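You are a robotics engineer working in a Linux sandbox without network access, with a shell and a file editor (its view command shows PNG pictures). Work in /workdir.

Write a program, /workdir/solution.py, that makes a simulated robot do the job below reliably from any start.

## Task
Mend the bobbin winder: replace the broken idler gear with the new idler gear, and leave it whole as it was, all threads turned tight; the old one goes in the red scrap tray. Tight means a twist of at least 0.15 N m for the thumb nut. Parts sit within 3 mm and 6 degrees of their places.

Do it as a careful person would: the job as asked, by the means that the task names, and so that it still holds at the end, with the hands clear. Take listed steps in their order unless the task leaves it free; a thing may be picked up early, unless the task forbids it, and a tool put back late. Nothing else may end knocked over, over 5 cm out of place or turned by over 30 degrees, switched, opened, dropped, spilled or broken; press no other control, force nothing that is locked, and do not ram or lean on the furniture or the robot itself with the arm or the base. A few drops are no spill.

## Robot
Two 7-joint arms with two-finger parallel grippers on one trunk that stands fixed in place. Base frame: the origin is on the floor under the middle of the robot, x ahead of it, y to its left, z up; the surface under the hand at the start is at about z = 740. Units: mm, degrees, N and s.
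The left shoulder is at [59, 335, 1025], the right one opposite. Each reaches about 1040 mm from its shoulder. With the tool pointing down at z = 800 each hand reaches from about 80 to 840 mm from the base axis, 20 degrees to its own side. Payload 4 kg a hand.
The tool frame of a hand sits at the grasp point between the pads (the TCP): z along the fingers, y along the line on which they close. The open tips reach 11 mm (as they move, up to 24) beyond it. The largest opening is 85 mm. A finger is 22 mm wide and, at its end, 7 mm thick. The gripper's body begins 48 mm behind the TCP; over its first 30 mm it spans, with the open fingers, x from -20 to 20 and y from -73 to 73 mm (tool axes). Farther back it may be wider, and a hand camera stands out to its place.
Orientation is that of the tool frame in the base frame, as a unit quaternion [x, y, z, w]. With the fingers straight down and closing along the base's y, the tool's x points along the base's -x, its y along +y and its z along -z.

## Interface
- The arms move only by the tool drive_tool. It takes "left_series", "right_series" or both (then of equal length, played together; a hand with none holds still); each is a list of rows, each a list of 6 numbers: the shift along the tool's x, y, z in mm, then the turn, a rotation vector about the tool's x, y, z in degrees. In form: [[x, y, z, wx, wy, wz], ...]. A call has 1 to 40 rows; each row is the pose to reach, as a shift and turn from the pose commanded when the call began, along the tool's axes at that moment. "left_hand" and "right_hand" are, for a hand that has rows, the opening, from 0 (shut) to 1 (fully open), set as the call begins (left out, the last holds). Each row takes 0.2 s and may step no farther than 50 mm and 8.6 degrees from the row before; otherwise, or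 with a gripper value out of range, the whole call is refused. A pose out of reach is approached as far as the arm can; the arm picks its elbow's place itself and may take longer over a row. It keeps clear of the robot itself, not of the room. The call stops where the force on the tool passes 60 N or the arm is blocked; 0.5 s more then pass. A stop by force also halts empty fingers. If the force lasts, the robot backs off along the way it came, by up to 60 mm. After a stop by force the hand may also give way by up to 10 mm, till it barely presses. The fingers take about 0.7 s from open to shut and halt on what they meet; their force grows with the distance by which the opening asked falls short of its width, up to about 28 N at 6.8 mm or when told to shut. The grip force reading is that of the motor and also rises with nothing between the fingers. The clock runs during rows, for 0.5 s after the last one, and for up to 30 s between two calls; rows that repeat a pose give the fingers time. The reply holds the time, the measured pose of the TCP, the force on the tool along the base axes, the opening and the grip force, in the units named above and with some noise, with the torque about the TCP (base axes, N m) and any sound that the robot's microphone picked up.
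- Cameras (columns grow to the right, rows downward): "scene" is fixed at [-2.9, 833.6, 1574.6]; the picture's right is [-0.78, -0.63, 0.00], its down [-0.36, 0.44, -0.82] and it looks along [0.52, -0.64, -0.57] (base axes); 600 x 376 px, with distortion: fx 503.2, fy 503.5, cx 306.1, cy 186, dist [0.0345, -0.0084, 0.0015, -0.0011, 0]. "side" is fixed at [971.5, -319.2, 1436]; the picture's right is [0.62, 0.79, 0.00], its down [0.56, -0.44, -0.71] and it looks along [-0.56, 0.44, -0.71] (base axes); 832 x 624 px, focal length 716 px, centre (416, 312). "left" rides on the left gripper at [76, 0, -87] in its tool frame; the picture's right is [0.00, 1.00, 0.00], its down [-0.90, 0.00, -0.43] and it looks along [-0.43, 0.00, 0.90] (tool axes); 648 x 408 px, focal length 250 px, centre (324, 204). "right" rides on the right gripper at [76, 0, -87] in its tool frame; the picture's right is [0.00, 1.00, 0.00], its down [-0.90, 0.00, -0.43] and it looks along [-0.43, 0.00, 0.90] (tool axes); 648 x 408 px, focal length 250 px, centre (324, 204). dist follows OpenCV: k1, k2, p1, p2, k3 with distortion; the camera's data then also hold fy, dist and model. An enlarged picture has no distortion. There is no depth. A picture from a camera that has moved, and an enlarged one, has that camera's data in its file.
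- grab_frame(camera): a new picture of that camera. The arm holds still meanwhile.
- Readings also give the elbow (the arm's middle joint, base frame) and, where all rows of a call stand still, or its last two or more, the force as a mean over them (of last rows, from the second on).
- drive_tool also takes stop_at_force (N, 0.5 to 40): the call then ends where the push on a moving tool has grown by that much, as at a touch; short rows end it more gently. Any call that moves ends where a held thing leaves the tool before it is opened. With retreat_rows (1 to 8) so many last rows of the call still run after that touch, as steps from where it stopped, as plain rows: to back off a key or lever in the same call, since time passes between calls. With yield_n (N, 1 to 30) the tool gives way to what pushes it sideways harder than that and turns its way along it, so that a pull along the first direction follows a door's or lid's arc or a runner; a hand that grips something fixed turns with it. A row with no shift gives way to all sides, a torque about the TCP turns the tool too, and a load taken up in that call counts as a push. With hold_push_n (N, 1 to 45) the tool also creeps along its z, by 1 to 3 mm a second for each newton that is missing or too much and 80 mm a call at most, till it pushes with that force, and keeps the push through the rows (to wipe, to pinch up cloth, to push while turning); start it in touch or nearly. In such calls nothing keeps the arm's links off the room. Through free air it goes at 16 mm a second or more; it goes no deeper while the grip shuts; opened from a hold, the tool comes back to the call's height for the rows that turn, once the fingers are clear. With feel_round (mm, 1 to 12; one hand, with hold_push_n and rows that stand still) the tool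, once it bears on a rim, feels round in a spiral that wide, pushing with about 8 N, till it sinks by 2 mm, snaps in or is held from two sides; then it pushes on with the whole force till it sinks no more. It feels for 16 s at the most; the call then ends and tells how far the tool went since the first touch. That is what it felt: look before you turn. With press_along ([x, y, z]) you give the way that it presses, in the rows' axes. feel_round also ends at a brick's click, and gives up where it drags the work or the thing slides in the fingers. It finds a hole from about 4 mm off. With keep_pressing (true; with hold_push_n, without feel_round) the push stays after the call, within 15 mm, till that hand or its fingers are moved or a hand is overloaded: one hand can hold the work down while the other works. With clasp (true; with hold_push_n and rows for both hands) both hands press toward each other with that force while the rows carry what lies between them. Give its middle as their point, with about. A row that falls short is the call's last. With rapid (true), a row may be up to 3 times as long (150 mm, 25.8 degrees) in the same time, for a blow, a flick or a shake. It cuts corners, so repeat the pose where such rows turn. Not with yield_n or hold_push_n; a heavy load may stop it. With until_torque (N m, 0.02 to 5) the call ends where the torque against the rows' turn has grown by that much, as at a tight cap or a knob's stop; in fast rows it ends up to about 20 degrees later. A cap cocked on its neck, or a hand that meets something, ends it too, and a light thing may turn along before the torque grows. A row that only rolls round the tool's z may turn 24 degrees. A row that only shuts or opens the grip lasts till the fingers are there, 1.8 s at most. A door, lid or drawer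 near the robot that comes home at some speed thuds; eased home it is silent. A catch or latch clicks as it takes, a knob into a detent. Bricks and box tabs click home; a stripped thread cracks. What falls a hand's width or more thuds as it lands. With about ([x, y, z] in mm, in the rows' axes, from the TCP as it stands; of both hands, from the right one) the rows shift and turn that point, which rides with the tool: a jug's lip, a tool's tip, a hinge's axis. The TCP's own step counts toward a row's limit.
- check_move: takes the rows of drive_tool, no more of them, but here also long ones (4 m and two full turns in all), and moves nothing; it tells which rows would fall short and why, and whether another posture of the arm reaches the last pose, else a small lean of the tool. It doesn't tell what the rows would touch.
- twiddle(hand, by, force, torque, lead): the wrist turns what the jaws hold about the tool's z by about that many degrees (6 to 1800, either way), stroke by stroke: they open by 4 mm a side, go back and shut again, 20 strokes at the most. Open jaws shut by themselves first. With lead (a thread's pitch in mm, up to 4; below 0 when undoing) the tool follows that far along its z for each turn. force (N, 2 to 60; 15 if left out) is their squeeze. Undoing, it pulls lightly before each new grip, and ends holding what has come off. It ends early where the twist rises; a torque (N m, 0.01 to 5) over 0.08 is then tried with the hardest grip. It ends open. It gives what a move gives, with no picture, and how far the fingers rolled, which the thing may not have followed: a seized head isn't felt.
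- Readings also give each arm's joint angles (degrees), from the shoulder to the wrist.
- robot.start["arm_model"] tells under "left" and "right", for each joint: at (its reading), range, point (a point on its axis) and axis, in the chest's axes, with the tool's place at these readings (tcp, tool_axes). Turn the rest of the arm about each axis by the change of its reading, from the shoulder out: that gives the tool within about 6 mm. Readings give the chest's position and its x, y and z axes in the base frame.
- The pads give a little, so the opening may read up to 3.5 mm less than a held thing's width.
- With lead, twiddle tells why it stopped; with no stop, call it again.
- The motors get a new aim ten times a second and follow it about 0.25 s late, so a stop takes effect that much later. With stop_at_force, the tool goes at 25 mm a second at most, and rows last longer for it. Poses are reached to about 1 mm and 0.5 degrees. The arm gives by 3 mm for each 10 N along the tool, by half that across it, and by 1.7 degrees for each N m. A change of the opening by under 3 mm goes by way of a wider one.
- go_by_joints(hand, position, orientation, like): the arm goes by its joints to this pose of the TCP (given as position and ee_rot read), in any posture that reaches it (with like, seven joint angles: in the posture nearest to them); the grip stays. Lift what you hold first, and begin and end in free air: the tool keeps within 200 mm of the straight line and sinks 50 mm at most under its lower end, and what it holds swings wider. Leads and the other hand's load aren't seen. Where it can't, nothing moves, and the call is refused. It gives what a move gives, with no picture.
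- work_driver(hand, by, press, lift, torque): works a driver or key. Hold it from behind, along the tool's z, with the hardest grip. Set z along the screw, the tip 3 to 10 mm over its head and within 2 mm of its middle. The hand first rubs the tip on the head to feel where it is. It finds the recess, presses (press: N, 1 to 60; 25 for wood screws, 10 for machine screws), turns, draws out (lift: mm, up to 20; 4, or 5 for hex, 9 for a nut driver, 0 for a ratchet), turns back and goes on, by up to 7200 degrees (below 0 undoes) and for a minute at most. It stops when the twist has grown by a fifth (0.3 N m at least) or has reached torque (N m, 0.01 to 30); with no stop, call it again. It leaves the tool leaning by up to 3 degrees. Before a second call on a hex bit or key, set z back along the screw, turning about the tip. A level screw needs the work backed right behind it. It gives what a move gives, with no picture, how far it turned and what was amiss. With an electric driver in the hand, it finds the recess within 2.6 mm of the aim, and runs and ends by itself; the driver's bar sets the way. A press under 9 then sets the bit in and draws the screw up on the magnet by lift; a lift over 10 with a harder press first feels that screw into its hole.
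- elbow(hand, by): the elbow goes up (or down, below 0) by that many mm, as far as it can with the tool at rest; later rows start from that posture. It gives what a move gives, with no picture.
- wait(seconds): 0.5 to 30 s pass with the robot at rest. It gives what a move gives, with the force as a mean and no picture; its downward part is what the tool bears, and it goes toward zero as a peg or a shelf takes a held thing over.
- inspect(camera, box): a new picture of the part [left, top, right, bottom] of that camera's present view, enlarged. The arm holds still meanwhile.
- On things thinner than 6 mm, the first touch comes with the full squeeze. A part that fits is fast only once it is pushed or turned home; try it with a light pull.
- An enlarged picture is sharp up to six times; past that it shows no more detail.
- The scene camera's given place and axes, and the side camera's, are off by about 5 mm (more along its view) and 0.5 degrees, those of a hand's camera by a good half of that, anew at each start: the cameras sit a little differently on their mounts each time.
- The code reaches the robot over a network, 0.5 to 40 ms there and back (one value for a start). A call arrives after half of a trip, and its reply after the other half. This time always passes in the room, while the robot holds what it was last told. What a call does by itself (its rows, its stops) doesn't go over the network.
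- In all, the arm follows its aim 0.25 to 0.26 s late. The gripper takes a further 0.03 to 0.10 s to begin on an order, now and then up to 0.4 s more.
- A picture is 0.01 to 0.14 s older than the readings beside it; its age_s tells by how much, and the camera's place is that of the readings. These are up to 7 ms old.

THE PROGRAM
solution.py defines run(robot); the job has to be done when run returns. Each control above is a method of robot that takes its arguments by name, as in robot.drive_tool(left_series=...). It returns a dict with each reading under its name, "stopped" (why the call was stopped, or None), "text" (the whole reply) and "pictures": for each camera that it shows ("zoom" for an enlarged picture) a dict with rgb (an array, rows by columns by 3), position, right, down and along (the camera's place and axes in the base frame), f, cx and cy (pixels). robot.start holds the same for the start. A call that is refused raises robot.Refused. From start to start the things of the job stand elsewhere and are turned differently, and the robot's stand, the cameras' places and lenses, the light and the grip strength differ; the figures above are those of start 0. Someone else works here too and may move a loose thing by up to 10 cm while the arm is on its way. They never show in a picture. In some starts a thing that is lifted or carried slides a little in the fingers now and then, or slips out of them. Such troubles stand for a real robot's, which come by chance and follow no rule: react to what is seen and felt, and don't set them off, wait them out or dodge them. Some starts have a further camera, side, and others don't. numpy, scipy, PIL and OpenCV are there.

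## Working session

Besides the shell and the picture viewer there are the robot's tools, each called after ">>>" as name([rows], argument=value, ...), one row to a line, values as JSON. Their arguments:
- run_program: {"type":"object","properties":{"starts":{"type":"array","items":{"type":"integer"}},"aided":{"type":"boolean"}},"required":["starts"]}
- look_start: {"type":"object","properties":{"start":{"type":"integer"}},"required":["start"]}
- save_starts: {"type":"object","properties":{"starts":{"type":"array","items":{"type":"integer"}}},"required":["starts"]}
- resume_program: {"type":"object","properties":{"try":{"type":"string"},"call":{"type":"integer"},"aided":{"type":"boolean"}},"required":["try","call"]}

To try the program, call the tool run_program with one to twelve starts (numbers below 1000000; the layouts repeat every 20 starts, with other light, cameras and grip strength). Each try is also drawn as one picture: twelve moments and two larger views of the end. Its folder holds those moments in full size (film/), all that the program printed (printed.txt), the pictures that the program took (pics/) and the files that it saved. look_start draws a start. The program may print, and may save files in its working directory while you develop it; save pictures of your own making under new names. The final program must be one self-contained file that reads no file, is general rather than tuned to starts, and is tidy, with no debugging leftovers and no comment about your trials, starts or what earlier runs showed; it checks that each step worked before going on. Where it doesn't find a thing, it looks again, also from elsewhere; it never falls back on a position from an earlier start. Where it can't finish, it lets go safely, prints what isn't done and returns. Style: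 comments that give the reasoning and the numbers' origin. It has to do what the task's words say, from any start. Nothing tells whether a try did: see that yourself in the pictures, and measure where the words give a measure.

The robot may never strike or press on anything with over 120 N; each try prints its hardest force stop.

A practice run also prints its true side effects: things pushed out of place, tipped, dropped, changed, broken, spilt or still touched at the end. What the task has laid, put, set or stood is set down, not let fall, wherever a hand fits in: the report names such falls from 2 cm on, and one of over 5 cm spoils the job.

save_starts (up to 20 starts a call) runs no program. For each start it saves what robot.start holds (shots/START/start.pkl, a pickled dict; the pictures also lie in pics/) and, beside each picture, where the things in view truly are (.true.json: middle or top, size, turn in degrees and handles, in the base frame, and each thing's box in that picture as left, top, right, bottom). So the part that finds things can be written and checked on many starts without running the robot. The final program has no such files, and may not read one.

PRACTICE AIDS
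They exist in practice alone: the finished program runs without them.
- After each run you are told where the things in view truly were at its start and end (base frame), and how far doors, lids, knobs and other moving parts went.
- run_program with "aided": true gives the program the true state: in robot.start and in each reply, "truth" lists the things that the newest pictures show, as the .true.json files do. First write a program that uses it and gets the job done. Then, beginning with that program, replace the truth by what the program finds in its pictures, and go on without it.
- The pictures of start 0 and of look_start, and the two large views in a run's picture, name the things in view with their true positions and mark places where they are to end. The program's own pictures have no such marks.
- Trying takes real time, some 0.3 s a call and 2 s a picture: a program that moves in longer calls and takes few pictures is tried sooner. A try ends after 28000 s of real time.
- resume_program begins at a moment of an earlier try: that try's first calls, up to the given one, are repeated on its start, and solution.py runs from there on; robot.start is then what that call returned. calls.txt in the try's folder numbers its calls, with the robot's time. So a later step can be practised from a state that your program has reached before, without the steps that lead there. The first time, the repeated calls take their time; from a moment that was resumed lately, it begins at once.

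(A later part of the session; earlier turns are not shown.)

>>> run_program(starts=[166])

```text
start 166: the program ran to its end; ended at 39 s after 45 calls; force stops 0; side effects: none; picture: runs/025_start166/film.png
truly, at the start (base frame, mm): bobbin winder bed middle [446.0, 79.0, 773.0], turned -92.0 degrees; drive gear middle [447.0, 114.0, 784.0], turned -92.0 degrees; spindle gear middle [444.0, 36.0, 787.0], turned -92.0 degrees; idler gear middle [450.0, 221.0, 751.0], turned -2.0 degrees; bridge plate middle [446.0, 80.0, 790.0], turned -92.0 degrees; thumb nut middle [449.0, 156.0, 802.0], turned -92.0 degrees; thumb nut middle [443.0, 4.0, 802.0], turned -92.0 degrees; crank middle [431.0, 114.0, 820.0], turned -92.0 degrees; broken idler gear middle [446.0, 66.0, 773.0], turned -92.0 degrees; red scrap tray top [553.0, -162.0, 744.0], turned 78.0 degrees; scrap tray middle [553.0, -162.0, 748.0], turned -102.0 degrees; spares dish middle [470.0, 320.0, 748.0], turned -97.0 degrees; bobbin winder leaflet middle [749.0, 97.0, 873.0], turned -82.0 degrees
truly, at the end (base frame, mm): bobbin winder bed middle [446.0, 79.0, 773.0], turned -92.0 degrees; drive gear middle [447.0, 114.0, 784.0], turned -92.0 degrees; spindle gear middle [444.0, 36.0, 787.0], turned -92.0 degrees; idler gear middle [450.0, 221.0, 751.0], turned -2.0 degrees; bridge plate middle [446.0, 80.0, 790.0], turned -92.0 degrees; thumb nut middle [449.0, 156.0, 802.0], turned -92.0 degrees; thumb nut middle [443.0, 4.0, 802.0], turned -92.0 degrees; crank middle [431.0, 114.0, 820.0], turned -92.0 degrees; broken idler gear middle [446.0, 66.0, 773.0], turned -92.0 degrees; red scrap tray top [553.0, -162.0, 744.0], turned 78.0 degrees; scrap tray middle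 [553.0, -162.0, 748.0], turned -102.0 degrees; bobbin winder leaflet middle [749.0, 97.0, 873.0], turned -82.0 degrees; spares dish middle [470.0, 320.0, 748.0], turned -97.0 degrees
-150 6.7 [19, 40, -37, 86, 26, 63, 143] [-1.6, -3.0, 0.8]
-135 7.6 [25, 37, -26, 86, 17, 61, 135] [-1.0, -2.4, 1.4]
-120 8.3 [32, 35, -14, 87, 9, 59, 127] [-0.8, -1.7, 1.2]
-105 9.1 [39, 34, -2, 87, 1, 59, 119] [-0.1, -0.6, 1.5]
-90 9.8 [46, 34, 10, 88, -7, 59, 110] [-0.8, -1.5, 0.9]
-75 10.5 [54, 35, 22, 88, -14, 60, 102] [-0.8, -1.2, 1.1]
-60 11.4 [61, 36, 33, 88, -22, 62, 92] [-0.5, -1.7, 1.0]
-45 12.3 [67, 39, 45, 89, -30, 64, 84] [-0.2, -1.3, 0.0]
-30 13.1 [70, 41, 50, 89, -33, 66, 72] [-0.6, -1.1, -0.4]
-15 13.9 [72, 43, 56, 89, -38, 69, 61] [0.0, -1.2, -0.3]
0 14.7 [74, 45, 61, 89, -42, 71, 49] [-0.1, -0.8, 0.4]
15 15.5 [76, 48, 67, 89, -45, 74, 37] [0.0, -0.7, 0.8]
30 16.2 [78, 50, 72, 89, -49, 76, 24] [-0.6, -0.7, 0.5]
45 17.0 [79, 53, 76, 89, -52, 79, 12] [0.2, -0.3, 0.4]
60 17.8 [80, 59, 86, 89, -59, 87, 2] [-0.1, -0.4, -0.4]
75 18.5 [81, 62, 90, 89, -62, 90, -12] [0.3, -0.1, 0.9]
90 19.3 [81, 65, 93, 89, -65, 93, -26] [-0.1, -0.5, 0.6]
105 20.1 [81, 67, 96, 89, -67, 96, -39] [0.0, -0.2, 0.4]
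120 20.9 [80, 70, 100, 89, -70, 100, -53] [-0.2, -0.6, 0.7]
135 21.7 [80, 72, 103, 89, -72, 102, -67] [0.8, -0.5, 0.5]
150 22.5 [80, 74, 106, 89, -74, 105, -81] [0.3, -0.9, 0.4]
150 23.2 [80, 74, 106, 89, -74, 105, -81] [0.3, -0.8, 0.2]
135 24.0 [80, 68, 98, 89, -68, 98, -68] [-0.2, -1.2, 0.7]
120 24.8 [80, 62, 89, 89, -62, 90, -56] [0.5, -0.6, 0.4]
105 25.5 [80, 56, 80, 89, -55, 82, -46] [-0.6, -1.1, 0.4]
90 26.2 [77, 50, 70, 89, -48, 76, -36] [-0.1, -0.2, 0.3]
75 27.0 [74, 45, 60, 89, -40, 70, -27] [0.0, -0.6, 1.2]
60 27.7 [69, 40, 49, 89, -32, 66, -18] [0.0, -1.1, 1.0]
45 28.4 [63, 37, 37, 88, -24, 63, -10] [0.1, -0.8, 1.6]
30 29.2 [56, 35, 25, 88, -16, 60, -1] [-0.1, -0.1, 0.7]
15 30.1 [49, 34, 14, 88, -9, 59, 7] [0.1, -1.0, 1.1]
0 30.9 [42, 34, 2, 87, -1, 59, 16] [-0.8, -1.1, 1.2]
-15 31.9 [34, 35, -10, 87, 6, 59, 24] [-1.3, -1.1, 0.0]
-30 32.6 [27, 36, -21, 87, 14, 60, 33] [-0.3, -0.9, 0.3]
-45 33.4 [21, 38, -33, 87, 23, 62, 41] [-1.0, -1.2, 1.2]
-60 34.1 [15, 42, -44, 86, 31, 65, 50] [-0.3, -0.7, 0.9]
-75 34.8 [10, 46, -55, 86, 40, 69, 58] [-0.2, -0.3, 1.5]
-90 35.6 [8, 49, -61, 86, 44, 71, 70] [-0.2, -0.8, 0.3]
-105 36.3 [5, 54, -71, 86, 52, 77, 80] [0.4, -0.2, 0.5]
-120 37.1 [4, 60, -80, 86, 59, 84, 90] [0.0, 0.3, 0.6]
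-135 37.8 [3, 66, -89, 86, 66, 91, 100] [-0.2, -0.2, 0.2]
-150 38.6 [4, 69, -93, 86, 69, 94, 114] [0.0, -0.2, 0.6]
```

```bash
cd /workdir; grep -n -B62 -A1 "isn't tight" runs/023_start168/notes.txt | sed -E 's/ +/ /g; s/\(.bobbin winder bed[^)]*\),//' | grep -v "settled" | cut -c1-210 | awk '/truth/{c++; if(c%3) next} 1' | tail -44
```

```text
402-317 656.0 take thumb nut (628.7 140.1 739.8 | -38.0 t0.0) 
405-319 659.6 gripped 23.5 41.3 [-0.4, -0.2, 0.5]
406-320 659.6 fit 59 NUT pic 95 (628.2 140.0 739.4 | -38.2 t0.0) score 0.81 d [-0.33, -0.43, 0.0]
407-320 659.6 gripped at thumb nut share 0.81 change [-0.33, -0.43, 0.0, 0.0, 0.02, 0.26] local (-0.3 -0.4 26.2 | -68.2 t179.9)
409-321 661.2 travel (542.8 84.1 853.1 | 147.5 t179.9) 15 top 853.1
410-323 665.3 fit 60 BED+ pic 96 (500.5 20.6 739.8 | -123.4 t0.0) score 0.96 d [0.09, 0.29, -0.0]
411-324 665.3 fit 61 NUT pic 97 (543.1 84.2 826.8 | -144.3 t0.9) score 0.95 d [-0.3, 0.18, 0.4]
412-324 665.3 in hand thumb nut moved 0.38 before 0.94 share 0.95 change [-0.42, 0.19, 0.4, 0.06, 0.83, -0.04]
413-324 665.3 truth [('thumb nut', [543.0, 83.0, 836.0], -129.0, 1, [827.0, 844.0]), ('thumb nut', [420.0, -102.0, 748.0], 55.0, 0, [740.0, 756.0])]
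416-327 669.4 > drive_tool ["stopped in row 6 (left hand): the force on the tool changed by as much as was asked; the commanded pose now lies on the row's line, as far along as the tool got"] F [0.2, 1.7, -0.3]
417-327 669.4 lowered [0.13, -0.13, -0.51]
418-329 671.5 fit 62 BED+ pic 98 (500.5 20.8 739.8 | -123.4 t0.0) score 0.91 d [-0.02, 0.18, -0.0]
419-330 671.5 fit 63 NUT pic 99 (542.9 84.8 799.7 | -124.2 t0.0) score 0.91 d [-0.04, -0.3, 5.93]
420-330 671.5 mounted thumb nut 5.93 (-76.7 0.1 59.9 | -0.8 t0.0)
422-330 671.5 STEP turn the first nut tight
423-330 671.5 travel (542.9 85.0 870.0 | 146.6 t180.0) 1 top 870.03
424-332 672.8 fit 64 BED+ pic 100 (500.5 20.5 739.8 | -123.4 t0.0) score 0.85 d [0.03, -0.25, -0.0]
425-333 672.8 fit 65 NUT pic 101 (542.9 84.6 799.6 | -123.9 t0.0) score 0.91 d [-0.04, -0.2, 5.8]
428-339 683.1 screw 0 [542.1, 83.4, 825.1] [-1.6, -0.8, 1.1] [-0.01, 0.07, 0.03] 24.0
429-339 683.1 truth [('thumb nut', [543.0, 84.0, 807.0], 50.0, 0, [799.0, 815.0]), ('thumb nut', [420.0, -102.0, 748.0], 55.0, 0, [740.0, 756.0])]
430-341 690.0 screw 1 [542.0, 82.8, 823.8] [-2.6, -3.8, -0.3] [0.0, -0.05, -0.01] 23.8
432-343 696.5 screw 2 [542.5, 83.9, 824.4] [-4.8, -2.1, -0.7] [0.06, 0.02, 0.0] 23.8
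434-345 703.1 screw 3 [541.5, 82.8, 823.9] [-3.6, -3.6, -0.5] [0.02, 0.04, 0.02] 23.9
435-345 703.1 truth [('thumb nut', [543.0, 84.0, 806.0], -132.0, 0, [798.0, 814.0]), ('thumb nut', [420.0, -102.0, 748.0], 55.0, 0, [740.0, 756.0])]
436-347 710.1 screw 4 [541.8, 83.1, 824.5] [-4.6, -2.7, 1.4] [0.01, 0.0, 0.04] 24.1
438-349 716.6 screw 5 [542.0, 83.5, 824.1] [-3.9, -1.6, 2.0] [0.06, 0.06, -0.03] 24.1
440-351 723.0 screw 6 [541.9, 83.7, 824.0] [-5.0, -1.1, 1.0] [-0.01, 0.03, 0.04] 24.0
441-351 723.0 truth [('thumb nut', [543.0, 84.0, 804.0], 45.0, 0, [796.0, 812.0]), ('thumb nut', [420.0, -102.0, 748.0], 55.0, 0, [740.0, 756.0])]
442-353 729.9 screw 7 [542.3, 83.9, 823.3] [-4.9, -1.4, -0.6] [0.01, -0.02, 0.02] 23.8
444-355 737.9 screw 8 [542.8, 84.5, 824.4] [-3.7, -1.2, 0.2] [0.05, 0.02, -0.02] 23.2
446-357 745.0 screw 9 [543.3, 84.5, 824.2] [-4.6, -2.1, -0.6] [0.0, 0.02, 0.01] 23.4
447-357 745.0 truth [('thumb nut', [544.0, 85.0, 803.0], -139.0, 0, [795.0, 811.0]), ('thumb nut', [420.0, -102.0, 748.0], 55.0, 0, [740.0, 756.0])]
448-359 752.2 screw 10 [543.1, 84.4, 824.2] [-2.1, -2.1, -0.1] [0.02, -0.04, -0.05] 23.4
450-361 761.7 screw 11 [543.7, 85.0, 823.7] [1.0, -1.5, -0.3] [0.24, 0.08, 0.05] 23.8
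452-363 767.0 > drive_tool ['stopped in row 4 (left hand): the torque grew by the amount asked; the commanded pose is now the measured one'] F [-0.5, -0.1, -0.5] o 23.2
453-363 767.0 screw 12 [543.4, 85.1, 824.9] [-0.5, -0.1, -0.5] [-0.18, -0.06, -0.03] 23.2
454-363 767.0 truth [('thumb nut', [543.0, 85.0, 802.0], -155.0, 0, [794.0, 810.0]), ('thumb nut', [420.0, -102.0, 748.0], 55.0, 0, [740.0, 756.0])]
456-367 772.4 > drive_tool ['stopped in row 4 (left hand): the torque grew by the amount asked; the commanded pose is now the measured one'] F [0.1, 0.2, -0.4] o 21.9
457-367 772.4 confirm stopped in row 4 (left hand): the torque grew by the amount asked; the commanded pose is now the measured one -2.48 [-0.12, 0.07, -0.15]
459-369 774.2 fit 66 BED+ pic 102 (502.5 24.0 739.8 | -123.4 t0.0) score 0.91 d [2.0, 3.46, 0.0]
460-370 774.2 fit 67 NUT pic 103 (545.1 87.8 798.8 | -123.5 t0.0) score 0.64 d [0.24, -0.49, 5.05]
461-370 774.2 mounted thumb nut 5.05 (-76.7 0.5 59.0 | -0.1 t0.0)
463:370 774.2 TROUBLE a thumb nut isn't tight yet
464-370 774.2 truth [('thumb nut', [543.0, 85.0, 802.0], -154.0, 0, [794.0, 810.0]), ('thumb nut', [420.0, -102.0, 748.0], 55.0, 0, [740.0, 756.0])]
```

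```bash
cd /workdir; ls; wc src/*; cat src/e_job.py
```

```text
dev
pics
runs
shots
solution.py
src
start0
v
  249  1416 10303 src/a_shapes.py
  259  1784 14186 src/b_vision.py
  134   696  6014 src/c_arm.py
  471  3394 25878 src/d_bench.py
  641  3847 33481 src/e_job.py
   66   625  5283 src/z_dev.py
 1820 11762 95145 total


# ---------------------------------------------------------------- the job

# From 370 mm over the table the camera sees all that the arm can reach. The joint angles are
# the elbow-up posture there, and the right arm waits beside its shoulder, out of the way.
OVERVIEW, OVERVIEW_JOINTS = downward((400, 130, 1110), 0), (3, 14, -37, 82, 9, 87, 140)
RIGHT_REST, RIGHT_JOINTS = downward((330, -420, 1130), -90), (-17, 10, 0, 92, 0, 80, 100)
LOOKOUTS = [OVERVIEW, downward((400, 130, 1110), 180), downward((400, 380, 1080), 90), downward((440, -60, 1050), 90)]
# From this far back a part lies in the middle of the picture, clear of the fingers.
BACK = 45.
# A nut rides on its thread's start 6 mm over its seat: six turns of 1 mm pitch, or 12 strokes.
THREAD, STROKE, STROKES = 6., 180., 12
# Well over the 0.15 N m that the task asks for, and under what makes the pads slip on a nut.
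TIGHT = .27
# A touch. The loose winder starts to slide at 5 N, so guarded moves stop short of that.
TOUCH = 3.


class Job:
    def __init__(self, robot):
        self.arm, self.right = Arm(robot, 'left'), Arm(robot, 'right')
        self.camera = Camera(robot, self.arm)
        self.bench = Bench(self.arm, self.camera)
        self.front = None
        # Poses that the hand has failed to get to in the present step, and is not to try again.
        self.failed = []

    def steps(self):
        bench = self.bench
        first, second = bench.nuts
        return [('find the things', self.survey),
                ('take off the crank', lambda: self.transfer(bench.crank, self.put_aside)),
                ('take off the first nut', lambda: self.transfer(first, self.put_aside)),
                ('take off the second nut', lambda: self.transfer(second, self.put_aside)),
                ('take off the bridge plate', lambda: self.transfer(bench.plate, self.put_aside)),
                ('put the broken gear in the tray', lambda: self.transfer(bench.old, self.scrap)),
                ('fit the new gear', lambda: self.transfer(bench.new, self.mount)),
                ('put the bridge plate back', lambda: self.transfer(bench.plate, self.mount)),
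                ('put the first nut back', lambda: self.transfer(first, self.mount)),
                ('turn the first nut tight', lambda: self.persist(first, self.tighten, 4)),
                ('put the second nut back', lambda: self.transfer(second, self.mount)),
                ('turn the second nut tight', lambda: self.persist(second, self.tighten, 4)),
                ('put the crank back', lambda: self.transfer(bench.crank, self.mount))]

    def persist(self, part, attempt, tries):
        """Repeat an attempt with a part till it goes through, each time from wherever the part then is."""
        arm = self.arm
        self.failed.clear()
        for _ in range(tries):
            try:
                return attempt(part)
            except Trouble as trouble:
                print(f'{trouble}; going on from there')
                DEV.note('TROUBLE', trouble); DEV.truth(part.name.split()[-1])  #DEV
                if not self.held:
                    back = arm.aim @ shift(z=-25)
                    arm.follow([back, shift(z=35) @ back], step=15, pause=3, opening=arm.opening + GAP)
                    # What lies askew rolls or topples at a touch.
                    part.astray |= part.awkward
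                if not self.held or isinstance(trouble, Short):
                    self.relax()
        raise Stuck(f'the {part.name} is still not right after {tries} attempts')

    def transfer(self, part, deliver):
        """Bring a part to its place. One that has fallen askew is first laid down the right way up."""
        def attempt(part):
            if self.held is not part:
                self.take(part)
            (self.put_aside if part.awkward else deliver)(part)
        self.persist(part, attempt, 14)

    # ---- getting about

    @property
    def held(self):
        return next((thing for thing in self.bench.things if thing.carrier is self.arm), None)

    def load(self, opening):
        """Points on the hand and on what it holds, in tool axes."""
        points = [hand_points(opening)]
        if self.held:
            points.append(apply(self.held.local, self.held.shape.skin))
        return np.vstack(points)

    @staticmethod
    def clearance(pose, points, heights):
        points = apply(pose, points)
        return (points[:, 2] - heights[tuple(cells_of(points).T)]).min()

    def travel(self, goal, opening=None):
        """Go to a pose over all that is in the way; a part is carried low and gently."""
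        arm, start = self.arm, self.arm.aim
        margin = self.held.sag if self.held else 20
        pace = dict(step=25, swing=8) if self.held else dict(step=45, swing=20, rapid=True)
        way = [start, *arm.between(start, goal, pace['step'], pace['swing'])]
        heights, points = self.bench.heights(margin), self.load(max(arm.opening, opening or 0))
        least = np.array([pose[2, 3] + margin - self.clearance(pose, points, heights) for pose in way])
        # The arm lags and cuts corners, so it rises a row early and sinks a row late.
        least = maximum_filter1d(least, 3)
        way = [shift(z=max(0, z - pose[2, 3])) @ pose for pose, z in zip(way, least)] + [goal]
        way = [pose for last, pose in zip([start, *way], way) if not np.allclose(last, pose, atol=1e-3)]
        DEV.note('  travel', DEV.pose(goal), len(way), 'top', max(p[2, 3] for p in way + [goal]))  #DEV
        # Two still rows let the arm come to rest.
        stopped = arm.follow([*way, goal, goal], opening=opening, **pace)
        self.check_grip()
        if stopped or apart(arm.pose, goal) > 8:
            self.failed += [goal, goal @ shift(z=BACK)]
            raise Short(f'the hand fell short of its goal ({stopped})')

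    def relax(self):
        """Go back to the easy posture; slanted moves may flip the wrist or swing the elbow round."""
        arm = self.arm
        with suppress(Trouble):
            self.travel(downward(OVERVIEW[:3, 3], arm.yaw(arm.pose)))
        # Going by the joints, the tool may sink 50 mm and its load swing wide.
        if arm.pose[2, 3] > self.bench.table + 250:
            arm.unwind(OVERVIEW, OVERVIEW_JOINTS)

    def check_grip(self):
        part = self.held
        # Nothing that the fingers hold is thinner than the plate's 8 mm.
        if part and self.arm.opening < 5:
            part.put(part.pose)
            part.astray = True
            raise Trouble(f'the {part.name} has left the fingers')

    def choose(self, options, points, margins, *but):
        """The cheapest of some (cost, tool pose) in reach, with the widest of the margins round points on the tool."""
        arm = self.arm
        options = [pose for _, pose in sorted(options, key=lambda option: option[0] + 3 * arm.cramp(option[1]))
                   if arm.reaches(pose) and arm.reaches(pose @ shift(z=-BACK))]
        for margin in margins:
            heights = self.bench.heights(margin, *but)
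            for pose in options:
                if self.clearance(pose, points, heights) < -.5 or any(alike(pose, bad, 50, 10) for bad in self.failed):
                    continue
                if arm.manages(pose):
                    DEV.note('   chose', DEV.pose(pose), 'margin', margin)  #DEV
                    return pose
                self.failed.append(pose)
        return None

    def swing(self, pose):
        """A small cost for turning the hand to a pose and for nearing the last joint's stop."""
        yaw = self.arm.yaw(pose)
        return .05 * abs(yaw - self.arm.yaw(self.arm.pose)) + .03 * abs(yaw - self.arm.easy_yaw(pose[:3, 3]))

    # ---- finding things

    def survey(self):
        """Find the things, measure the table's height and the camera's mount, and find them better."""
        self.right.unwind(RIGHT_REST, RIGHT_JOINTS)
        self.arm.unwind(OVERVIEW, OVERVIEW_JOINTS)
        self.camera.balance()
        loose = self.bench.tray, self.bench.dish, self.bench.new
        self.scan(self.bench.bed, *loose)
        self.touch_table()
        self.calibrate()
        self.travel(OVERVIEW)
        self.scan(*loose)

    def scan(self, *things):
        bench = self.bench
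        view = self.camera.look()
        bench.map_leaflet(view)
        missing = [thing for thing in things if not bench.spot(thing, view)]
        for thing in missing:
            self.find(thing)
        # The floor has the table's colour, so nothing is laid nearer than something already stands.
        self.front = min(apply(thing.pose, thing.shape.points)[:, 0].min() for thing in bench.known())
        DEV.note('survey', [(t.name, DEV.pose(t.pose)) for t in (bench.bed, bench.tray, bench.dish, bench.new)], 'front', self.front); DEV.truth('bed', 'tray', 'dish', 'idler')  #DEV

    def places_near(self, here):
        """Places on the table round a point, with a cost that grows with the distance."""
        return [(.2 * norm(place - here), place) for place in grid(span(240, 20), span(240, 20)) + here
                if place[0] > self.front + 25]

    def touch_table(self):
        """Feel the table's height with the shut fingertips, on a bare spot near the winder."""
        arm, bench = self.arm, self.bench
        spots = [(cost, (*place, bench.table + fingertips(0))) for cost, place in self.places_near(bench.bed.pose[:2, 3])]
        pose = self.choose([(cost, downward(spot, arm.easy_yaw(spot) - 100)) for cost, spot in spots],
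                           hand_points(0), (30, 20))
        if pose is None:
            return
        self.travel(shift(z=20) @ pose, 0)
        if not arm.rise(-40, step=2, stop_at_force=TOUCH):
            raise Stuck("the table isn't felt at its height")
        bench.table = arm.pose[2, 3] - fingertips(0)
        DEV.note('table', bench.table)  #DEV
        for thing in (bench.bed, bench.tray, bench.dish, bench.new):
            thing.put(rested(thing.pose, thing.shape, bench.table))

    def find(self, thing):
        """Search for a thing that stands upright, first from where the hand is and then from elsewhere."""
        for lookout in (None, *LOOKOUTS):
            if lookout is not None:
                if alike(lookout, self.arm.pose, 10, 10):
                    continue
                self.travel(lookout)
            if self.bench.spot(thing, self.camera.look()):
                return
        raise Trouble(f"the {thing.name} isn't to be seen")

    def circle(self, place, backs, look):
        """Pictures of a place with the open hand turned three ways, from the first distance that will do."""
        arm, views = self.arm, []
        axis = np.cross(arm.outward(place), (0, 0, 1))
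        for side in (-110, 0, 110):
            options = [(abs(lean) + rank, shift(*place) @ turn(*axis * lean)
                        @ downward((0, 0, 0), arm.easy_yaw(place) + side + more) @ shift(-10, 0, -back))
                       for lean in (0, 15, -15, 30) for rank, back in enumerate(backs) for more in (0, -20, 20)]
            pose = self.choose(options, hand_points(FULL_OPENING), (20,))
            if pose is not None:
                try:
                    self.travel(pose, FULL_OPENING)
                    views.append(look())
                except Short:
                    self.relax()
        return views if len(views) > 1 else []

    def hunt(self, part):
        """Search for a part that may have fallen and lie any way up: where it was last, then round about."""
        bench, last = self.bench, part.pose[:2, 3]
        part.astray = True
        size = part.shape.radius + norm(part.shape.middle - part.mark[0]) + 10
        for away in ((0, 0), (0, 200), (0, -200), (-160, 0), (200, 0)):
            near = np.r_[last + away, bench.table + 30]
            wide = self.circle(near, (130, 160, 100), self.camera.look)
            places = bench.marks(part, wide, near) if wide else []
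            DEV.marks(bench, part, wide, near, places)  #DEV
            for place in places[:3]:
                box = grid(*[(-size, size)] * 3) + place
                close = self.circle(place, (90, 110, 130), lambda: self.camera.look(box))
                if close and bench.tumbled(part, close, place):
                    return
        raise Stuck(f'the {part.name} is nowhere to be seen')

    def calibrate(self):
        """Measure how the camera sits on the hand, from views of the bed with the hand turned three ways."""
        bench, bed = self.bench, self.bench.bed
        # The plate's top edge lies 32 mm over the bed's, which tells the camera's tilt from its shift.
        rough = bench.laden(bed)
        fine = Shape(rough.solids, [(apply(bench.plate.seat, PLATE.rims[0][0]), 1)])
        for _ in range(3):
            views = self.circle(apply(bed.pose, (0, 0, BED_TOP)), (120, 150, 180), lambda: bench.look_at(BED, bed.pose, 12))
            if views:
                # The mount is off by some 3 mm and 0.3 degrees, says the robot's description.
                # The teal edge can't be mistaken for another, so it is fitted first, from far off.
                pose, _ = refine(views, rough, bed.pose, RESTING, bench.others(bed),
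                                 mount=(4, 4, 4, 0, 0, 0), reaches=(16, 12, 8, 5, 3, 2))
                pose, share = refine(views, fine, pose, RESTING, bench.others(bed),
                                     mount=(3, 3, 3, .3, .3, .3), reaches=(2, 1.5, 1, .6, .4))
                DEV.note('calibrated', len(views), DEV.pose(pose), 'share', share, 'mount', as_row(self.camera.error))  #DEV
                if share > bed.sure:
                    bed.put(pose)
                    return
            self.camera.error = np.eye(4)
            self.travel(OVERVIEW)
            self.find(bed)
        raise Stuck("the camera's mount can't be measured")

    def sight(self, thing, **options):
        """Make sure where a thing is. False if it had to be searched for."""
        if self.bench.check(thing, **options):
            return True
        self.find(thing)
        return False

    # ---- taking parts

    def on_pin(self, part):
        if part.carrier is not self.bench.bed:
            return False
        off = inv(part.seat) @ part.local
        return (norm(off[:2, 3]) < 2.5 and off[2, 3] < 15 and angle_between(off[2, :3], (0, 0, 1)) < 10
                and (part.round or abs(heading(off)) < 10))

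    def grip_on_bed(self, part):
        """The tool's pose for a part on its pin. A nut is met where it will be once it is free."""
        bench = self.bench
        seat = bench.bed.pose @ part.seat @ shift(z=THREAD if part in bench.nuts else 0)
        place = apply(seat, (0, 0, part.tips + fingertips(part.width)))
< truncated lines 301-369 >
...ounted = self.approach(part), self.on_pin(part)
        DEV.note('  take', part.name, DEV.pose(part.pose), 'awkward' * part.awkward); DEV.truth(part.name.split()[-1], 'bed')  #DEV
        self.reach_for(grip)
        if mounted and part in bench.nuts:
            self.undo(part)
        arm.set_fingers(0)
        DEV.note('  gripped', arm.opening, arm.read('grasp_force'), arm.read('contact_force'))  #DEV
        # The pads give, so the opening may read 3.5 mm less than the part's width.
        if not -5 < arm.opening - width < 4:
            self.failed.append(grip)
            raise Trouble(f'the fingers missed the {part.name}')
        part.put(part.pose, arm)
        if not part.awkward:
            # The pads push the part to the middle between them.
            part.local[1, 3] = 0
        bench.measure_grip(part)
        self.lift(part, mounted)

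    def lift(self, part, mounted):
        """Lift a part clear of all round it, gently in case it is caught."""
        arm, bed = self.arm, self.bench.bed.pose
        beside = not mounted and self.bench.support(part.pose[:2, 3], part)[0] is self.bench.bed
        clear = shift(z=max(5, 12 - self.clearance(part.pose, part.shape.skin, self.bench.heights(4)))) @ arm.aim
        if mounted and part is self.bench.crank:
            # It is snapped on. Pulled slowly, it comes off and leaves the winder standing.
            arm.rise(8, step=1)
        for _ in range(4):
            stopped = arm.follow([clear], step=3, stop_at_force=2 * TOUCH)
            self.check_grip()
            if not stopped:
                return
            if beside:
                # Only the plate and the gears overhang, so it is drawn away from their row.
                aside = shift(*bed[:3, 1] * math.copysign(12, apply(inv(bed), arm.pose[:3, 3])[1]))
                arm.follow([shift(z=-1) @ aside @ arm.aim], step=3, stop_at_force=TOUCH)
                clear = aside @ clear
        raise Stuck(f"the {part.name} doesn't come free")

    # ---- the nuts' threads

    def roll(self, angle, opening, press=0., rate=23., **options):
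        """Shut or open the fingers, then roll about the tool's axis; above 0 is clockwise from above."""
        count = math.ceil(abs(angle) / rate)
        return self.arm.drive([[0, 0, press, 0, 0, angle * k / count] for k in range(count + 1)], opening, **options)

    def stroke_start(self, nut, way):
        """Roll the open hand to where a stroke uses the middle of the last joint's range."""
        arm = self.arm
        place = self.grip_on_bed(nut)[:3, 3]
        start = downward(place, arm.easy_yaw(place) + way * STROKE / 2)
        arm.follow([start, start], swing=20, pause=2, opening=nut.open - 1, rapid=True)
        arm.settle(start)

    def undo(self, nut):
        """Unscrew a nut till a light pull lifts it. The hand keeps its height while the nut rises."""
        arm, strokes = self.arm, STROKES + 1
        for _ in range(4):
            self.stroke_start(nut, -1)
            for stroke in range(strokes):
                if stroke:
                    self.roll(STROKE, nut.open - 1)
                self.roll(-STROKE, 0)
                DEV.note('   undo', stroke, arm.read('position'), arm.read('contact_force'), arm.opening)  #DEV
                if arm.opening < nut.width - 5:
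                    raise Trouble('the fingers missed the nut')
            nut.put(self.bench.bed.pose @ nut.seat @ shift(z=THREAD), self.bench.bed)
            level = arm.pose
            if not arm.rise(4, step=1, stop_at_force=TOUCH + 1):
                nut.put(shift(z=arm.pose[2, 3] - level[2, 3]) @ nut.pose, self.bench.bed)
                return
            strokes = 3
        raise Stuck("a thumb nut doesn't come off its stud")

    def tighten(self, nut):
        """Screw a nut down till the wrist feels it tight twice running and it is seen on the plate."""
        arm, bench = self.arm, self.bench
        grip, _ = self.approach(nut)
        if not self.on_pin(nut):
            self.transfer(nut, self.mount)
            raise Trouble('a thumb nut had to be put on again')
        # All but the last turn or so go fast; a fast stroke would stop too late.
        fast = round((nut.local[2, 3] - nut.seat[2, 3]) * 360 / STROKE)
        fast = STROKES - 1 if fast >= STROKES - 3 else fast - 3
        self.reach_for(grip)
        self.stroke_start(nut, 1)
        for stroke in range(max(fast, 0) + 8):
            # The nut sinks by 0.5 mm a stroke; a little more keeps it on its thread.
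            stopped = self.roll(STROKE, 0, .8, 23 if stroke < fast else 7, until_torque=TIGHT)
            DEV.note('   screw', stroke, arm.read('position'), arm.read('contact_force'), arm.read('wrist_torque'), arm.opening); DEV.truth('nut')  #DEV
            if stopped:
                break
            self.roll(-STROKE, nut.open - 1, -.8)
        self.stroke_start(nut, 1)
        arm.set_fingers(0)
        tight = self.roll(60, 0, 0, 3, until_torque=.75 * TIGHT)
        DEV.note('   confirm', tight, arm.yaw(arm.pose) - arm.easy_yaw(grip[:3, 3]) - 90, arm.read('wrist_torque')); DEV.truth('nut', 'bed')  #DEV
        arm.rise(BACK, pause=3, opening=nut.open)
        if not tight or not self.seen_down(nut):
            raise Trouble("a thumb nut isn't tight yet")

    # ---- putting parts down

    def lower(self, goal, force=TOUCH):
        """Go straight down till the part touches; returns how far over the goal that was."""
        self.arm.follow([shift(z=-8) @ goal], step=2, stop_at_force=force)
        self.check_grip()
        DEV.note('   lowered', (self.arm.pose - goal)[:3, 3])  #DEV
        return self.arm.pose[2, 3] - goal[2, 3]

    def let_go(self, part, pose, carrier):
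        self.arm.follow([self.arm.aim @ shift(z=-BACK)] * 2, step=15, pause=3, opening=self.arm.opening + GAP)
        part.put(pose, carrier)

    def set_down(self, part, goal, carrier=None):
        """Set a part down with the tool at the goal, and see where it has come to lie."""
        floor = apply(goal @ part.local, part.shape.points)[:, 2].min() if carrier else self.bench.table
        self.travel(shift(z=part.sag) @ goal)
        if not part.awkward and self.bench.has_slid(part):
            raise Trouble(f'the {part.name} has slid in the fingers')
        self.lower(goal)
        self.let_go(part, rested(part.levelled(part.pose), part.shape, floor), carrier)
        if part.awkward:
            raise Trouble(f'the {part.name} was laid down for a better grip')
        if not self.bench.check(part) and not self.bench.spot(part, self.camera.look()):
            part.astray = True
            raise Trouble(f"the {part.name} doesn't lie where it was set down")
        DEV.note('  set down', part.name, DEV.pose(part.pose)); DEV.truth(part.name.split()[-1])  #DEV

    def laid(self, pose, then):
        """An option for laying a part down with the tool at a pose; its cost looks to the next grip's pose too."""
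        arm = self.arm
        easy = (arm.reaches(then) and arm.reaches(then @ shift(z=-BACK)) and not arm.cramp(then)
                and abs(arm.yaw(then) - arm.easy_yaw(then[:3, 3])) < 130)
        # The hand leans best to its sides; toward or from the shoulder its wrist may have to flip.
        radial = sum(abs(way[:3, 2] @ arm.outward(way[:3, 3])) for way in (pose, then) if slant(way) > 35)
        return self.swing(pose) + 100 * (not easy) + 30 * radial, pose

    def put_aside(self, part):
        if part is self.bench.plate:
            self.lay_on_dish(part)
        else:
            self.park(part)

    def park(self, part):
        """Lay a part on the nearest bit of table with room to spare, as near upright as the grip allows."""
        grip, opening, options = inv(part.local), self.arm.opening + GAP, []
        points = self.load(opening)
        lie = part.lies[part.landings(grip, opening).argmin()]
        lie = shift(z=self.bench.table - apply(lie @ grip, points)[:, 2].min()) @ lie
        # An upright round part can be taken again from any side; else the next grip needs room too.
        anyhow = part.round and part.off_rest(lie) < RIGHTS_ITSELF
        then, width = (lie @ grip, part.width) if anyhow else part.next_grip(lie)
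        step = inv(lie @ grip) @ then
        for angle in range(0, 360, 30):
            turned = turn(z=heading(self.arm.pose) - heading(lie @ grip) + angle) @ lie @ grip
            for far, place in self.places_near(part.pose[:2, 3]):
                cost, pose = self.laid(shift(*place) @ turned, shift(*place) @ turned @ step)
                options.append((far + cost, pose))
        later = apply(step, hand_points(width + GAP))
        pose = self.choose(options, np.vstack([points, later[apply(lie @ grip, later)[:, 2] > self.bench.table]]), (24, 12))
        if pose is None:
            raise Stuck(f'there is no room to lay the {part.name} down')
        DEV.note('   park', 'off rest', part.off_rest(lie), 'slant', slant(pose), 'failed', len(self.failed))  #DEV
        self.set_down(part, pose)

    def over(self, holder, part, plan):
        """Carry a part over a tray and make sure that is still there; returns the pose planned."""
        for _ in range(3):
            pose = plan()
            if pose is None:
                return None
            self.travel(shift(z=part.sag + 10) @ pose)
            believed = holder.pose
            if self.sight(holder, slack=10):
                return shift(*(holder.pose - believed)[:3, 3]) @ pose
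        raise Trouble(f"the {holder.name} doesn't stay where it is seen")

    def lay_on_dish(self, plate):
        """Lay the plate across the dish's rim, where the fingers can get a deep grip on it again."""
        dish = self.bench.dish

        def plan():
            lies = [dish.pose @ shift(z=TRAY_RIM) @ turn(z=yaw) for yaw in range(0, 360, 15)]
            options = [self.laid(lie @ inv(plate.local), lie @ plate.usual_grip(plate.yaw)) for lie in lies]
            return self.choose(options, self.load(plate.open), (24, 14, 8), dish)
        pose = self.over(dish, plate, plan)
        if pose is None:
            self.park(plate)
        else:
            self.set_down(plate, pose, dish)

    def scrap(self, gear):
        """Set the broken gear down in the tray, leaning the hand outward if that is far off."""
        tray = self.bench.tray

        def plan():
            axis, options = np.cross(self.arm.outward(tray.pose[:3, 3]), (0, 0, 1)), []
            # The tray's floor is 100 by 80 and the gear 45 across.
            for x, y, yaw, lean in grid((-18, 0, 18), (-9, 0, 9), range(0, 360, 30), range(0, 31, 6)):
                lying = moved_to(turn(*axis * lean) @ turn(z=yaw), apply(tray.pose, (x, y, 0)))
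                pose = rested(lying, GEAR, self.bench.table + TRAY_FLOOR) @ inv(gear.local)
                options.append((3 * lean + .5 * math.hypot(x, y) + self.swing(pose), pose))
            return self.choose(options, self.load(gear.open), (10, 4), tray)
        pose = self.over(tray, gear, plan)
        if pose is None:
            raise Stuck('the red tray is out of reach')
        self.set_down(gear, pose, tray)
        if gear.carrier is not tray:
            raise Trouble('the broken gear lies beside the tray')

    def seated(self, part):
        """The tool's pose that brings the held part to its seat, or a nut to its thread's start."""
        bench = self.bench
        seat = bench.bed.pose @ part.seat @ shift(z=THREAD if part in bench.nuts else 0)
        if part.round:
            spare = wrap(heading(bench.bed.pose) + part.yaw - heading(seat @ inv(part.local)))
            seat = seat @ turn(z=part.period * round(spare / part.period))
        return seat @ inv(part.local)

    def mount(self, part):
        """Slide a part onto its pin, and see that it has gone all the way down."""
        arm, bench = self.arm, self.bench
        rest = part.seat[2, 3] + (THREAD if part in bench.nuts else 0)
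        for attempt in range(5):
            # The spindle, the highest pin, ends at 72.
            self.travel(shift(z=72 + part.sag - rest) @ self.seated(part))
            if not self.sight(bench.bed):
                continue
            if bench.has_slid(part) or attempt == 3:
                self.put_aside(part)
                raise Trouble(f'the {part.name} needs a new grip')
            goal = self.seated(part)
            above = shift(z=part.pin + 2.5 - rest) @ goal
            arm.follow([above], step=5, stop_at_force=TOUCH)
            arm.settle(above)
            DEV.truth(part.name.split()[-1], 'bed')  #DEV
            short = self.lower(goal)
            if short > 2:
                # A firmer push lets the pin's chamfer draw in what is up to 1 mm off.
                short = self.lower(goal, 3 * TOUCH)
            if short > 2:
                arm.drive([np.zeros(6)] * 2, hold_push_n=8, feel_round=4)
                DEV.note('   felt', (arm.pose - goal)[:3, 3], arm.reply['text'][-200:].split('\n')[-1])  #DEV
                self.check_grip()
                short = arm.pose[2, 3] - goal[2, 3]
            if short < 2:
                break
        else:
            raise Trouble(f"the {part.name} doesn't go onto its pin")
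        if part is bench.crank:
            arm.rise(-5, step=1, stop_at_force=8)
        self.let_go(part, goal @ part.local, bench.bed)
        if not self.seen_down(part, rest - part.seat[2, 3]):
            raise Trouble(f"the {part.name} isn't seen on its seat")

    def seen_down(self, part, rest=0.):
        """Whether a part is seen on its pin, no higher than it should be. Such heights are good to 2 mm."""
        height = self.bench.height_on_pin(part) if self.sight(self.bench.bed) else None
        DEV.note('  mounted', part.name, height, DEV.pose(part.local)); DEV.truth(part.name.split()[-1], 'bed')  #DEV
        return height is not None and height < rest + 2.6

    def withdraw(self):
        """Set down what the hand still holds, and leave the hand clear of everything."""
        arm = self.arm
        if self.held:
            with suppress(Trouble, Stuck):
                self.park(self.held)
        if self.held:
            arm.rise(-150, step=3, stop_at_force=TOUCH)
        arm.rise(max(0, self.bench.table + 220 - arm.pose[2, 3]), pause=3, opening=arm.opening + GAP)


def run(robot):
    robot = DEV.wrap(robot)  #DEV
    job = Job(robot)
    steps = job.steps()
    try:
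        while steps:
            DEV.note('STEP', steps[0][0])  #DEV
            steps[0][1]()
            steps.pop(0)
        print('The bobbin winder is mended.')
    except (Trouble, Stuck, robot.Refused) as why:
        print(f'Stopped: {why}. Not done: ' + ', '.join(name for name, _ in steps) + '.')
        DEV.note('STOPPED', why)  #DEV
    except Exception:  #DEV
        import traceback; DEV.note('CRASH', traceback.format_exc()); print('CRASH')  #DEV
    job.withdraw()
    DEV.note('END'); DEV.close()  #DEV
```

```bash
cd /workdir; sed -n 292,372p src/e_job.py; cat src/c_arm.py
```

```text
        pose = pick(part.usual_grips(), part.width, (10, 4, 2)) if part.off_rest(part.pose) < 1 else None
        part.awkward = pose is None
        if not part.awkward:
            return pose, part.width
        grips = [(pick(part.other_grips(part.pose, middle, width), width, (8, 3)), width)
                 for middle, width in part.handles]
        grips = [(pose, width) for pose, width in grips if pose is not None]
        DEV.note('   other grips', [(w, DEV.pose(p), as_row(inv(part.pose) @ p).round().tolist(), round(part.landings(inv(part.pose) @ p, w + GAP).min())) for p, w in grips], 'failed', len(self.failed))  #DEV
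        if not grips:
            raise Stuck(f'the {part.name} lies where the fingers have no room')
        return min(grips, key=lambda grip: part.landings(inv(part.pose) @ grip[0], grip[1] + GAP).min())

    def approach(self, part):
        """Bring the open hand over a part and measure where it is; returns the grip's pose and width."""
        bench = self.bench
        if part.astray and norm((part.pose - bench.bed.pose @ part.seat)[:2, 3]) < 10:
            # Lost from over its pin, it has most likely dropped back on that.
            part.put(bench.bed.pose @ part.seat, bench.bed)
        for _ in range(5):
            if part.astray:
                self.hunt(part)
            if self.on_pin(part):
                self.travel(self.grip_on_bed(part) @ shift(z=-BACK), part.open)
                if self.sight(bench.bed):
                    if bench.height_on_pin(part) is not None:
                        self.note_seat(part)
                        return self.grip_on_bed(part), part.width
                    part.astray = True
            else:
                (aim, width), believed = self.grip_on_table(part), part.pose
                self.travel(aim @ shift(z=-BACK), width + GAP)
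                # What lies askew may not show from here, but it has just been measured from three sides.
                if bench.check(part) or part.awkward:
                    change = shift(*(part.pose - believed)[:3, 3]) if part.round else part.pose @ inv(believed)
                    return change @ aim, width
                part.astray = not bench.spot(part, self.camera.look())
        raise Trouble(f"the {part.name} doesn't stay where it is seen")

    def note_seat(self, part):
        """The crank is to go back turned as it was at first, and the new gear's teeth where the old were."""
        bench = self.bench
        if part in (bench.crank, bench.old) and not part.taken:
            part.seat = moved_to(part.local, part.seat[:3, 3])
            bench.new.seat = bench.old.seat
        part.taken, part.awkward = True, False

    def reach_for(self, grip):
        """Put the open fingers round a part, stopping if they meet anything."""
        arm = self.arm
        if not arm.follow([grip @ shift(z=-30), grip], step=5, stop_at_force=2 * TOUCH):
            arm.settle(grip)
        elif apart(arm.pose, grip) < 3.5:
            # That is deep enough; the tips have met what the part lies on.
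            arm.rise(1.5)
        else:
            self.failed.append(grip)
            raise Trouble('the fingers met something on their way down')

    def take(self, part):
        bench, arm = self.bench, self.arm
        (grip, width), mounted = self.approach(part), self.on_pin(part)
        DEV.note('  take', part.name, DEV.pose(part.pose), 'awkward' * part.awkward); DEV.truth(part.name.split()[-1], 'bed')  #DEV
        self.reach_for(grip)
        if mounted and part in bench.nuts:
            self.undo(part)
        arm.set_fingers(0)
        DEV.note('  gripped', arm.opening, arm.read('grasp_force'), arm.read('contact_force'))  #DEV
        # The pads give, so the opening may read 3.5 mm less than the part's width.
        if not -5 < arm.opening - width < 4:
            self.failed.append(grip)
            raise Trouble(f'the fingers missed the {part.name}')
        part.put(part.pose, arm)
        if not part.awkward:
            # The pads push the part to the middle between them.
            part.local[1, 3] = 0
        bench.measure_grip(part)
        self.lift(part, mounted)

    def lift(self, part, mounted):
        """Lift a part clear of all round it, gently in case it is caught."""


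# ---------------------------------------------------------------- moving

FULL_OPENING = 85.


class Arm:
    """One arm. Rows count from the pose last commanded, so that is kept track of as the aim."""

    def __init__(self, robot, side):
        self.robot, self.side, self.reply = robot, side, robot.start
        joint = np.array(robot.start['arm_model'][side]['point'][1])
        self.shoulder = np.array(robot.start['chest position']) + joint @ np.array(robot.start['chest axes'])
        self.offset = np.zeros(3)
        self.aim = self.pose

    def read(self, name):
        return np.array(self.reply[f'{self.side}_{name}'], float)

    @property
    def opening(self):
        return float(np.clip(self.read('opening'), 0, FULL_OPENING))

    @property
    def pose(self):
        pose = shift(*self.read('position') + self.offset)
        pose[:3, :3] = Rotation.from_quat(self.read('ee_rot')).as_matrix()
        return pose

    def believe(self, pose):
        """Tie the readings to the tool's place in the newest picture; they differ by some 0.3 mm."""
        change = (pose - self.pose)[:3, 3]
        self.offset, self.aim = self.offset + change, shift(*change) @ self.aim

    def trust(self, share):
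        """Move the aim by a share toward the measured pose, so that a lasting error is made up for."""
        self.aim = self.aim @ as_pose(share * as_row(inv(self.aim) @ self.pose))

    def easy_yaw(self, place):
        """The yaw at which the last joint is in the middle of its range, elbow up."""
        x, y = (place - self.shoulder)[:2]
        return 172 + 1.15 * math.degrees(math.atan2(y, x))

    def yaw(self, pose):
        """A pose's yaw, counted so that turning to it never crosses the last joint's stop."""
        easy = self.easy_yaw(pose[:3, 3])
        return easy + wrap(heading(pose) - easy)

    def outward(self, place):
        """The level direction from the shoulder to a place."""
        way = (place - self.shoulder) * (1, 1, 0)
        return way / norm(way)

    def stretch(self, pose):
        """How far the wrist, 310 behind the TCP, is from the shoulder. The links of 421 and 314 span 243 to 735."""
        return norm(apply(pose, (0, 0, -310)) - self.shoulder)

    def reaches(self, pose):
        return 260 < self.stretch(pose) < 708 and abs(self.yaw(pose) - self.easy_yaw(pose[:3, 3])) < 155

    def cramp(self, pose):
        """By how much a pose folds the arm more than leaves every joint room."""
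        return max(0, 290 - self.stretch(pose))

    def manages(self, goal):
        """Whether the arm can go to a pose; the robot is asked if a joint may run to its end."""
        if slant(goal) < 35 and not self.cramp(goal):
            return True
        back = inv(self.aim)
        rows = [as_row(back @ pose).tolist() for pose in self.between(self.aim, goal, 100, 20)]
        return 'fall short' not in self.robot.check_move(**{f'{self.side}_series': rows})['text']

    def between(self, start, end, step, swing):
        """Poses from start (left out) to end, at most step mm and swing degrees apart."""
        yaw = self.yaw(end) - self.yaw(start)
        rest = as_row(inv(start) @ turn(z=-yaw) @ end)[3:]
        count = math.ceil(max(apart(start, end) / step, (abs(yaw) + norm(rest)) / swing, 1))
        return [moved_to(turn(z=yaw * t) @ start @ turn(*rest * t), start[:3, 3] * (1 - t) + end[:3, 3] * t)
                for t in np.arange(1, count + 1) / count]

    def drive(self, rows, opening=None, **options):
        """One call of drive_tool; returns why it stopped, or None."""
        rows = np.asarray(rows, float)
        options[f'{self.side}_series'] = rows.tolist()
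        if opening is not None:
            options[f'{self.side}_hand'] = min(opening / FULL_OPENING, 1.)
        self.reply = self.robot.drive_tool(**options)
        self.aim = self.aim @ as_pose(rows[-1])
        DEV.err(self)  #DEV
        # A stop or a push leaves the commanded pose where the tool got to.
        reset = self.reply['stopped'] or 'hold_push_n' in options or apart(self.aim, self.pose) > 8
        self.trust(1 if reset else .25)
        return self.reply['stopped']

    def follow(self, poses, step=40., swing=8., pause=0, **options):
        """Go through the poses, after that many still rows; returns why it stopped, or None."""
        way = [self.aim] * pause
        for start, end in zip([self.aim, *poses], poses):
            way += self.between(start, end, step, swing)
        for first in range(0, len(way), 40):
            back = inv(self.aim)
            stopped = self.drive([as_row(back @ pose) for pose in way[first:first + 40]], **options)
            if stopped:
                return stopped
        return None

    def rise(self, height, **options):
        """Go straight up, or down if below 0; returns why it stopped, or None."""
        return self.follow([shift(z=height) @ self.aim], **options)

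    def settle(self, goal):
        """Nudge the tool onto a pose. The joints move in steps, which leave it about 1 mm off."""
        for _ in range(3):
            if norm(as_row(inv(self.pose) @ goal)[:2]) < .55:
                break
            self.trust(.5)
            self.follow([goal])
        DEV.note('   settled', _, as_row(inv(self.pose) @ goal))  #DEV

    def set_fingers(self, opening):
        self.drive([np.zeros(6)] * 2, opening)

    def unwind(self, goal, joints):
        """Go to a pose high in free air in a known posture, whatever posture the arm is in."""
        try:
            self.reply = self.robot.go_by_joints(
                hand=self.side, position=goal[:3, 3].tolist(), like=list(joints),
                orientation=Rotation.from_matrix(goal[:3, :3]).as_quat().tolist())
            self.aim = self.pose
        except self.robot.Refused:
            DEV.note('go_by_joints refused')  #DEV
            self.follow([moved_to(self.aim, goal[:3, 3])])
        DEV.note('unwound', self.side, self.read('position'), self.read('joint angles'))  #DEV
```

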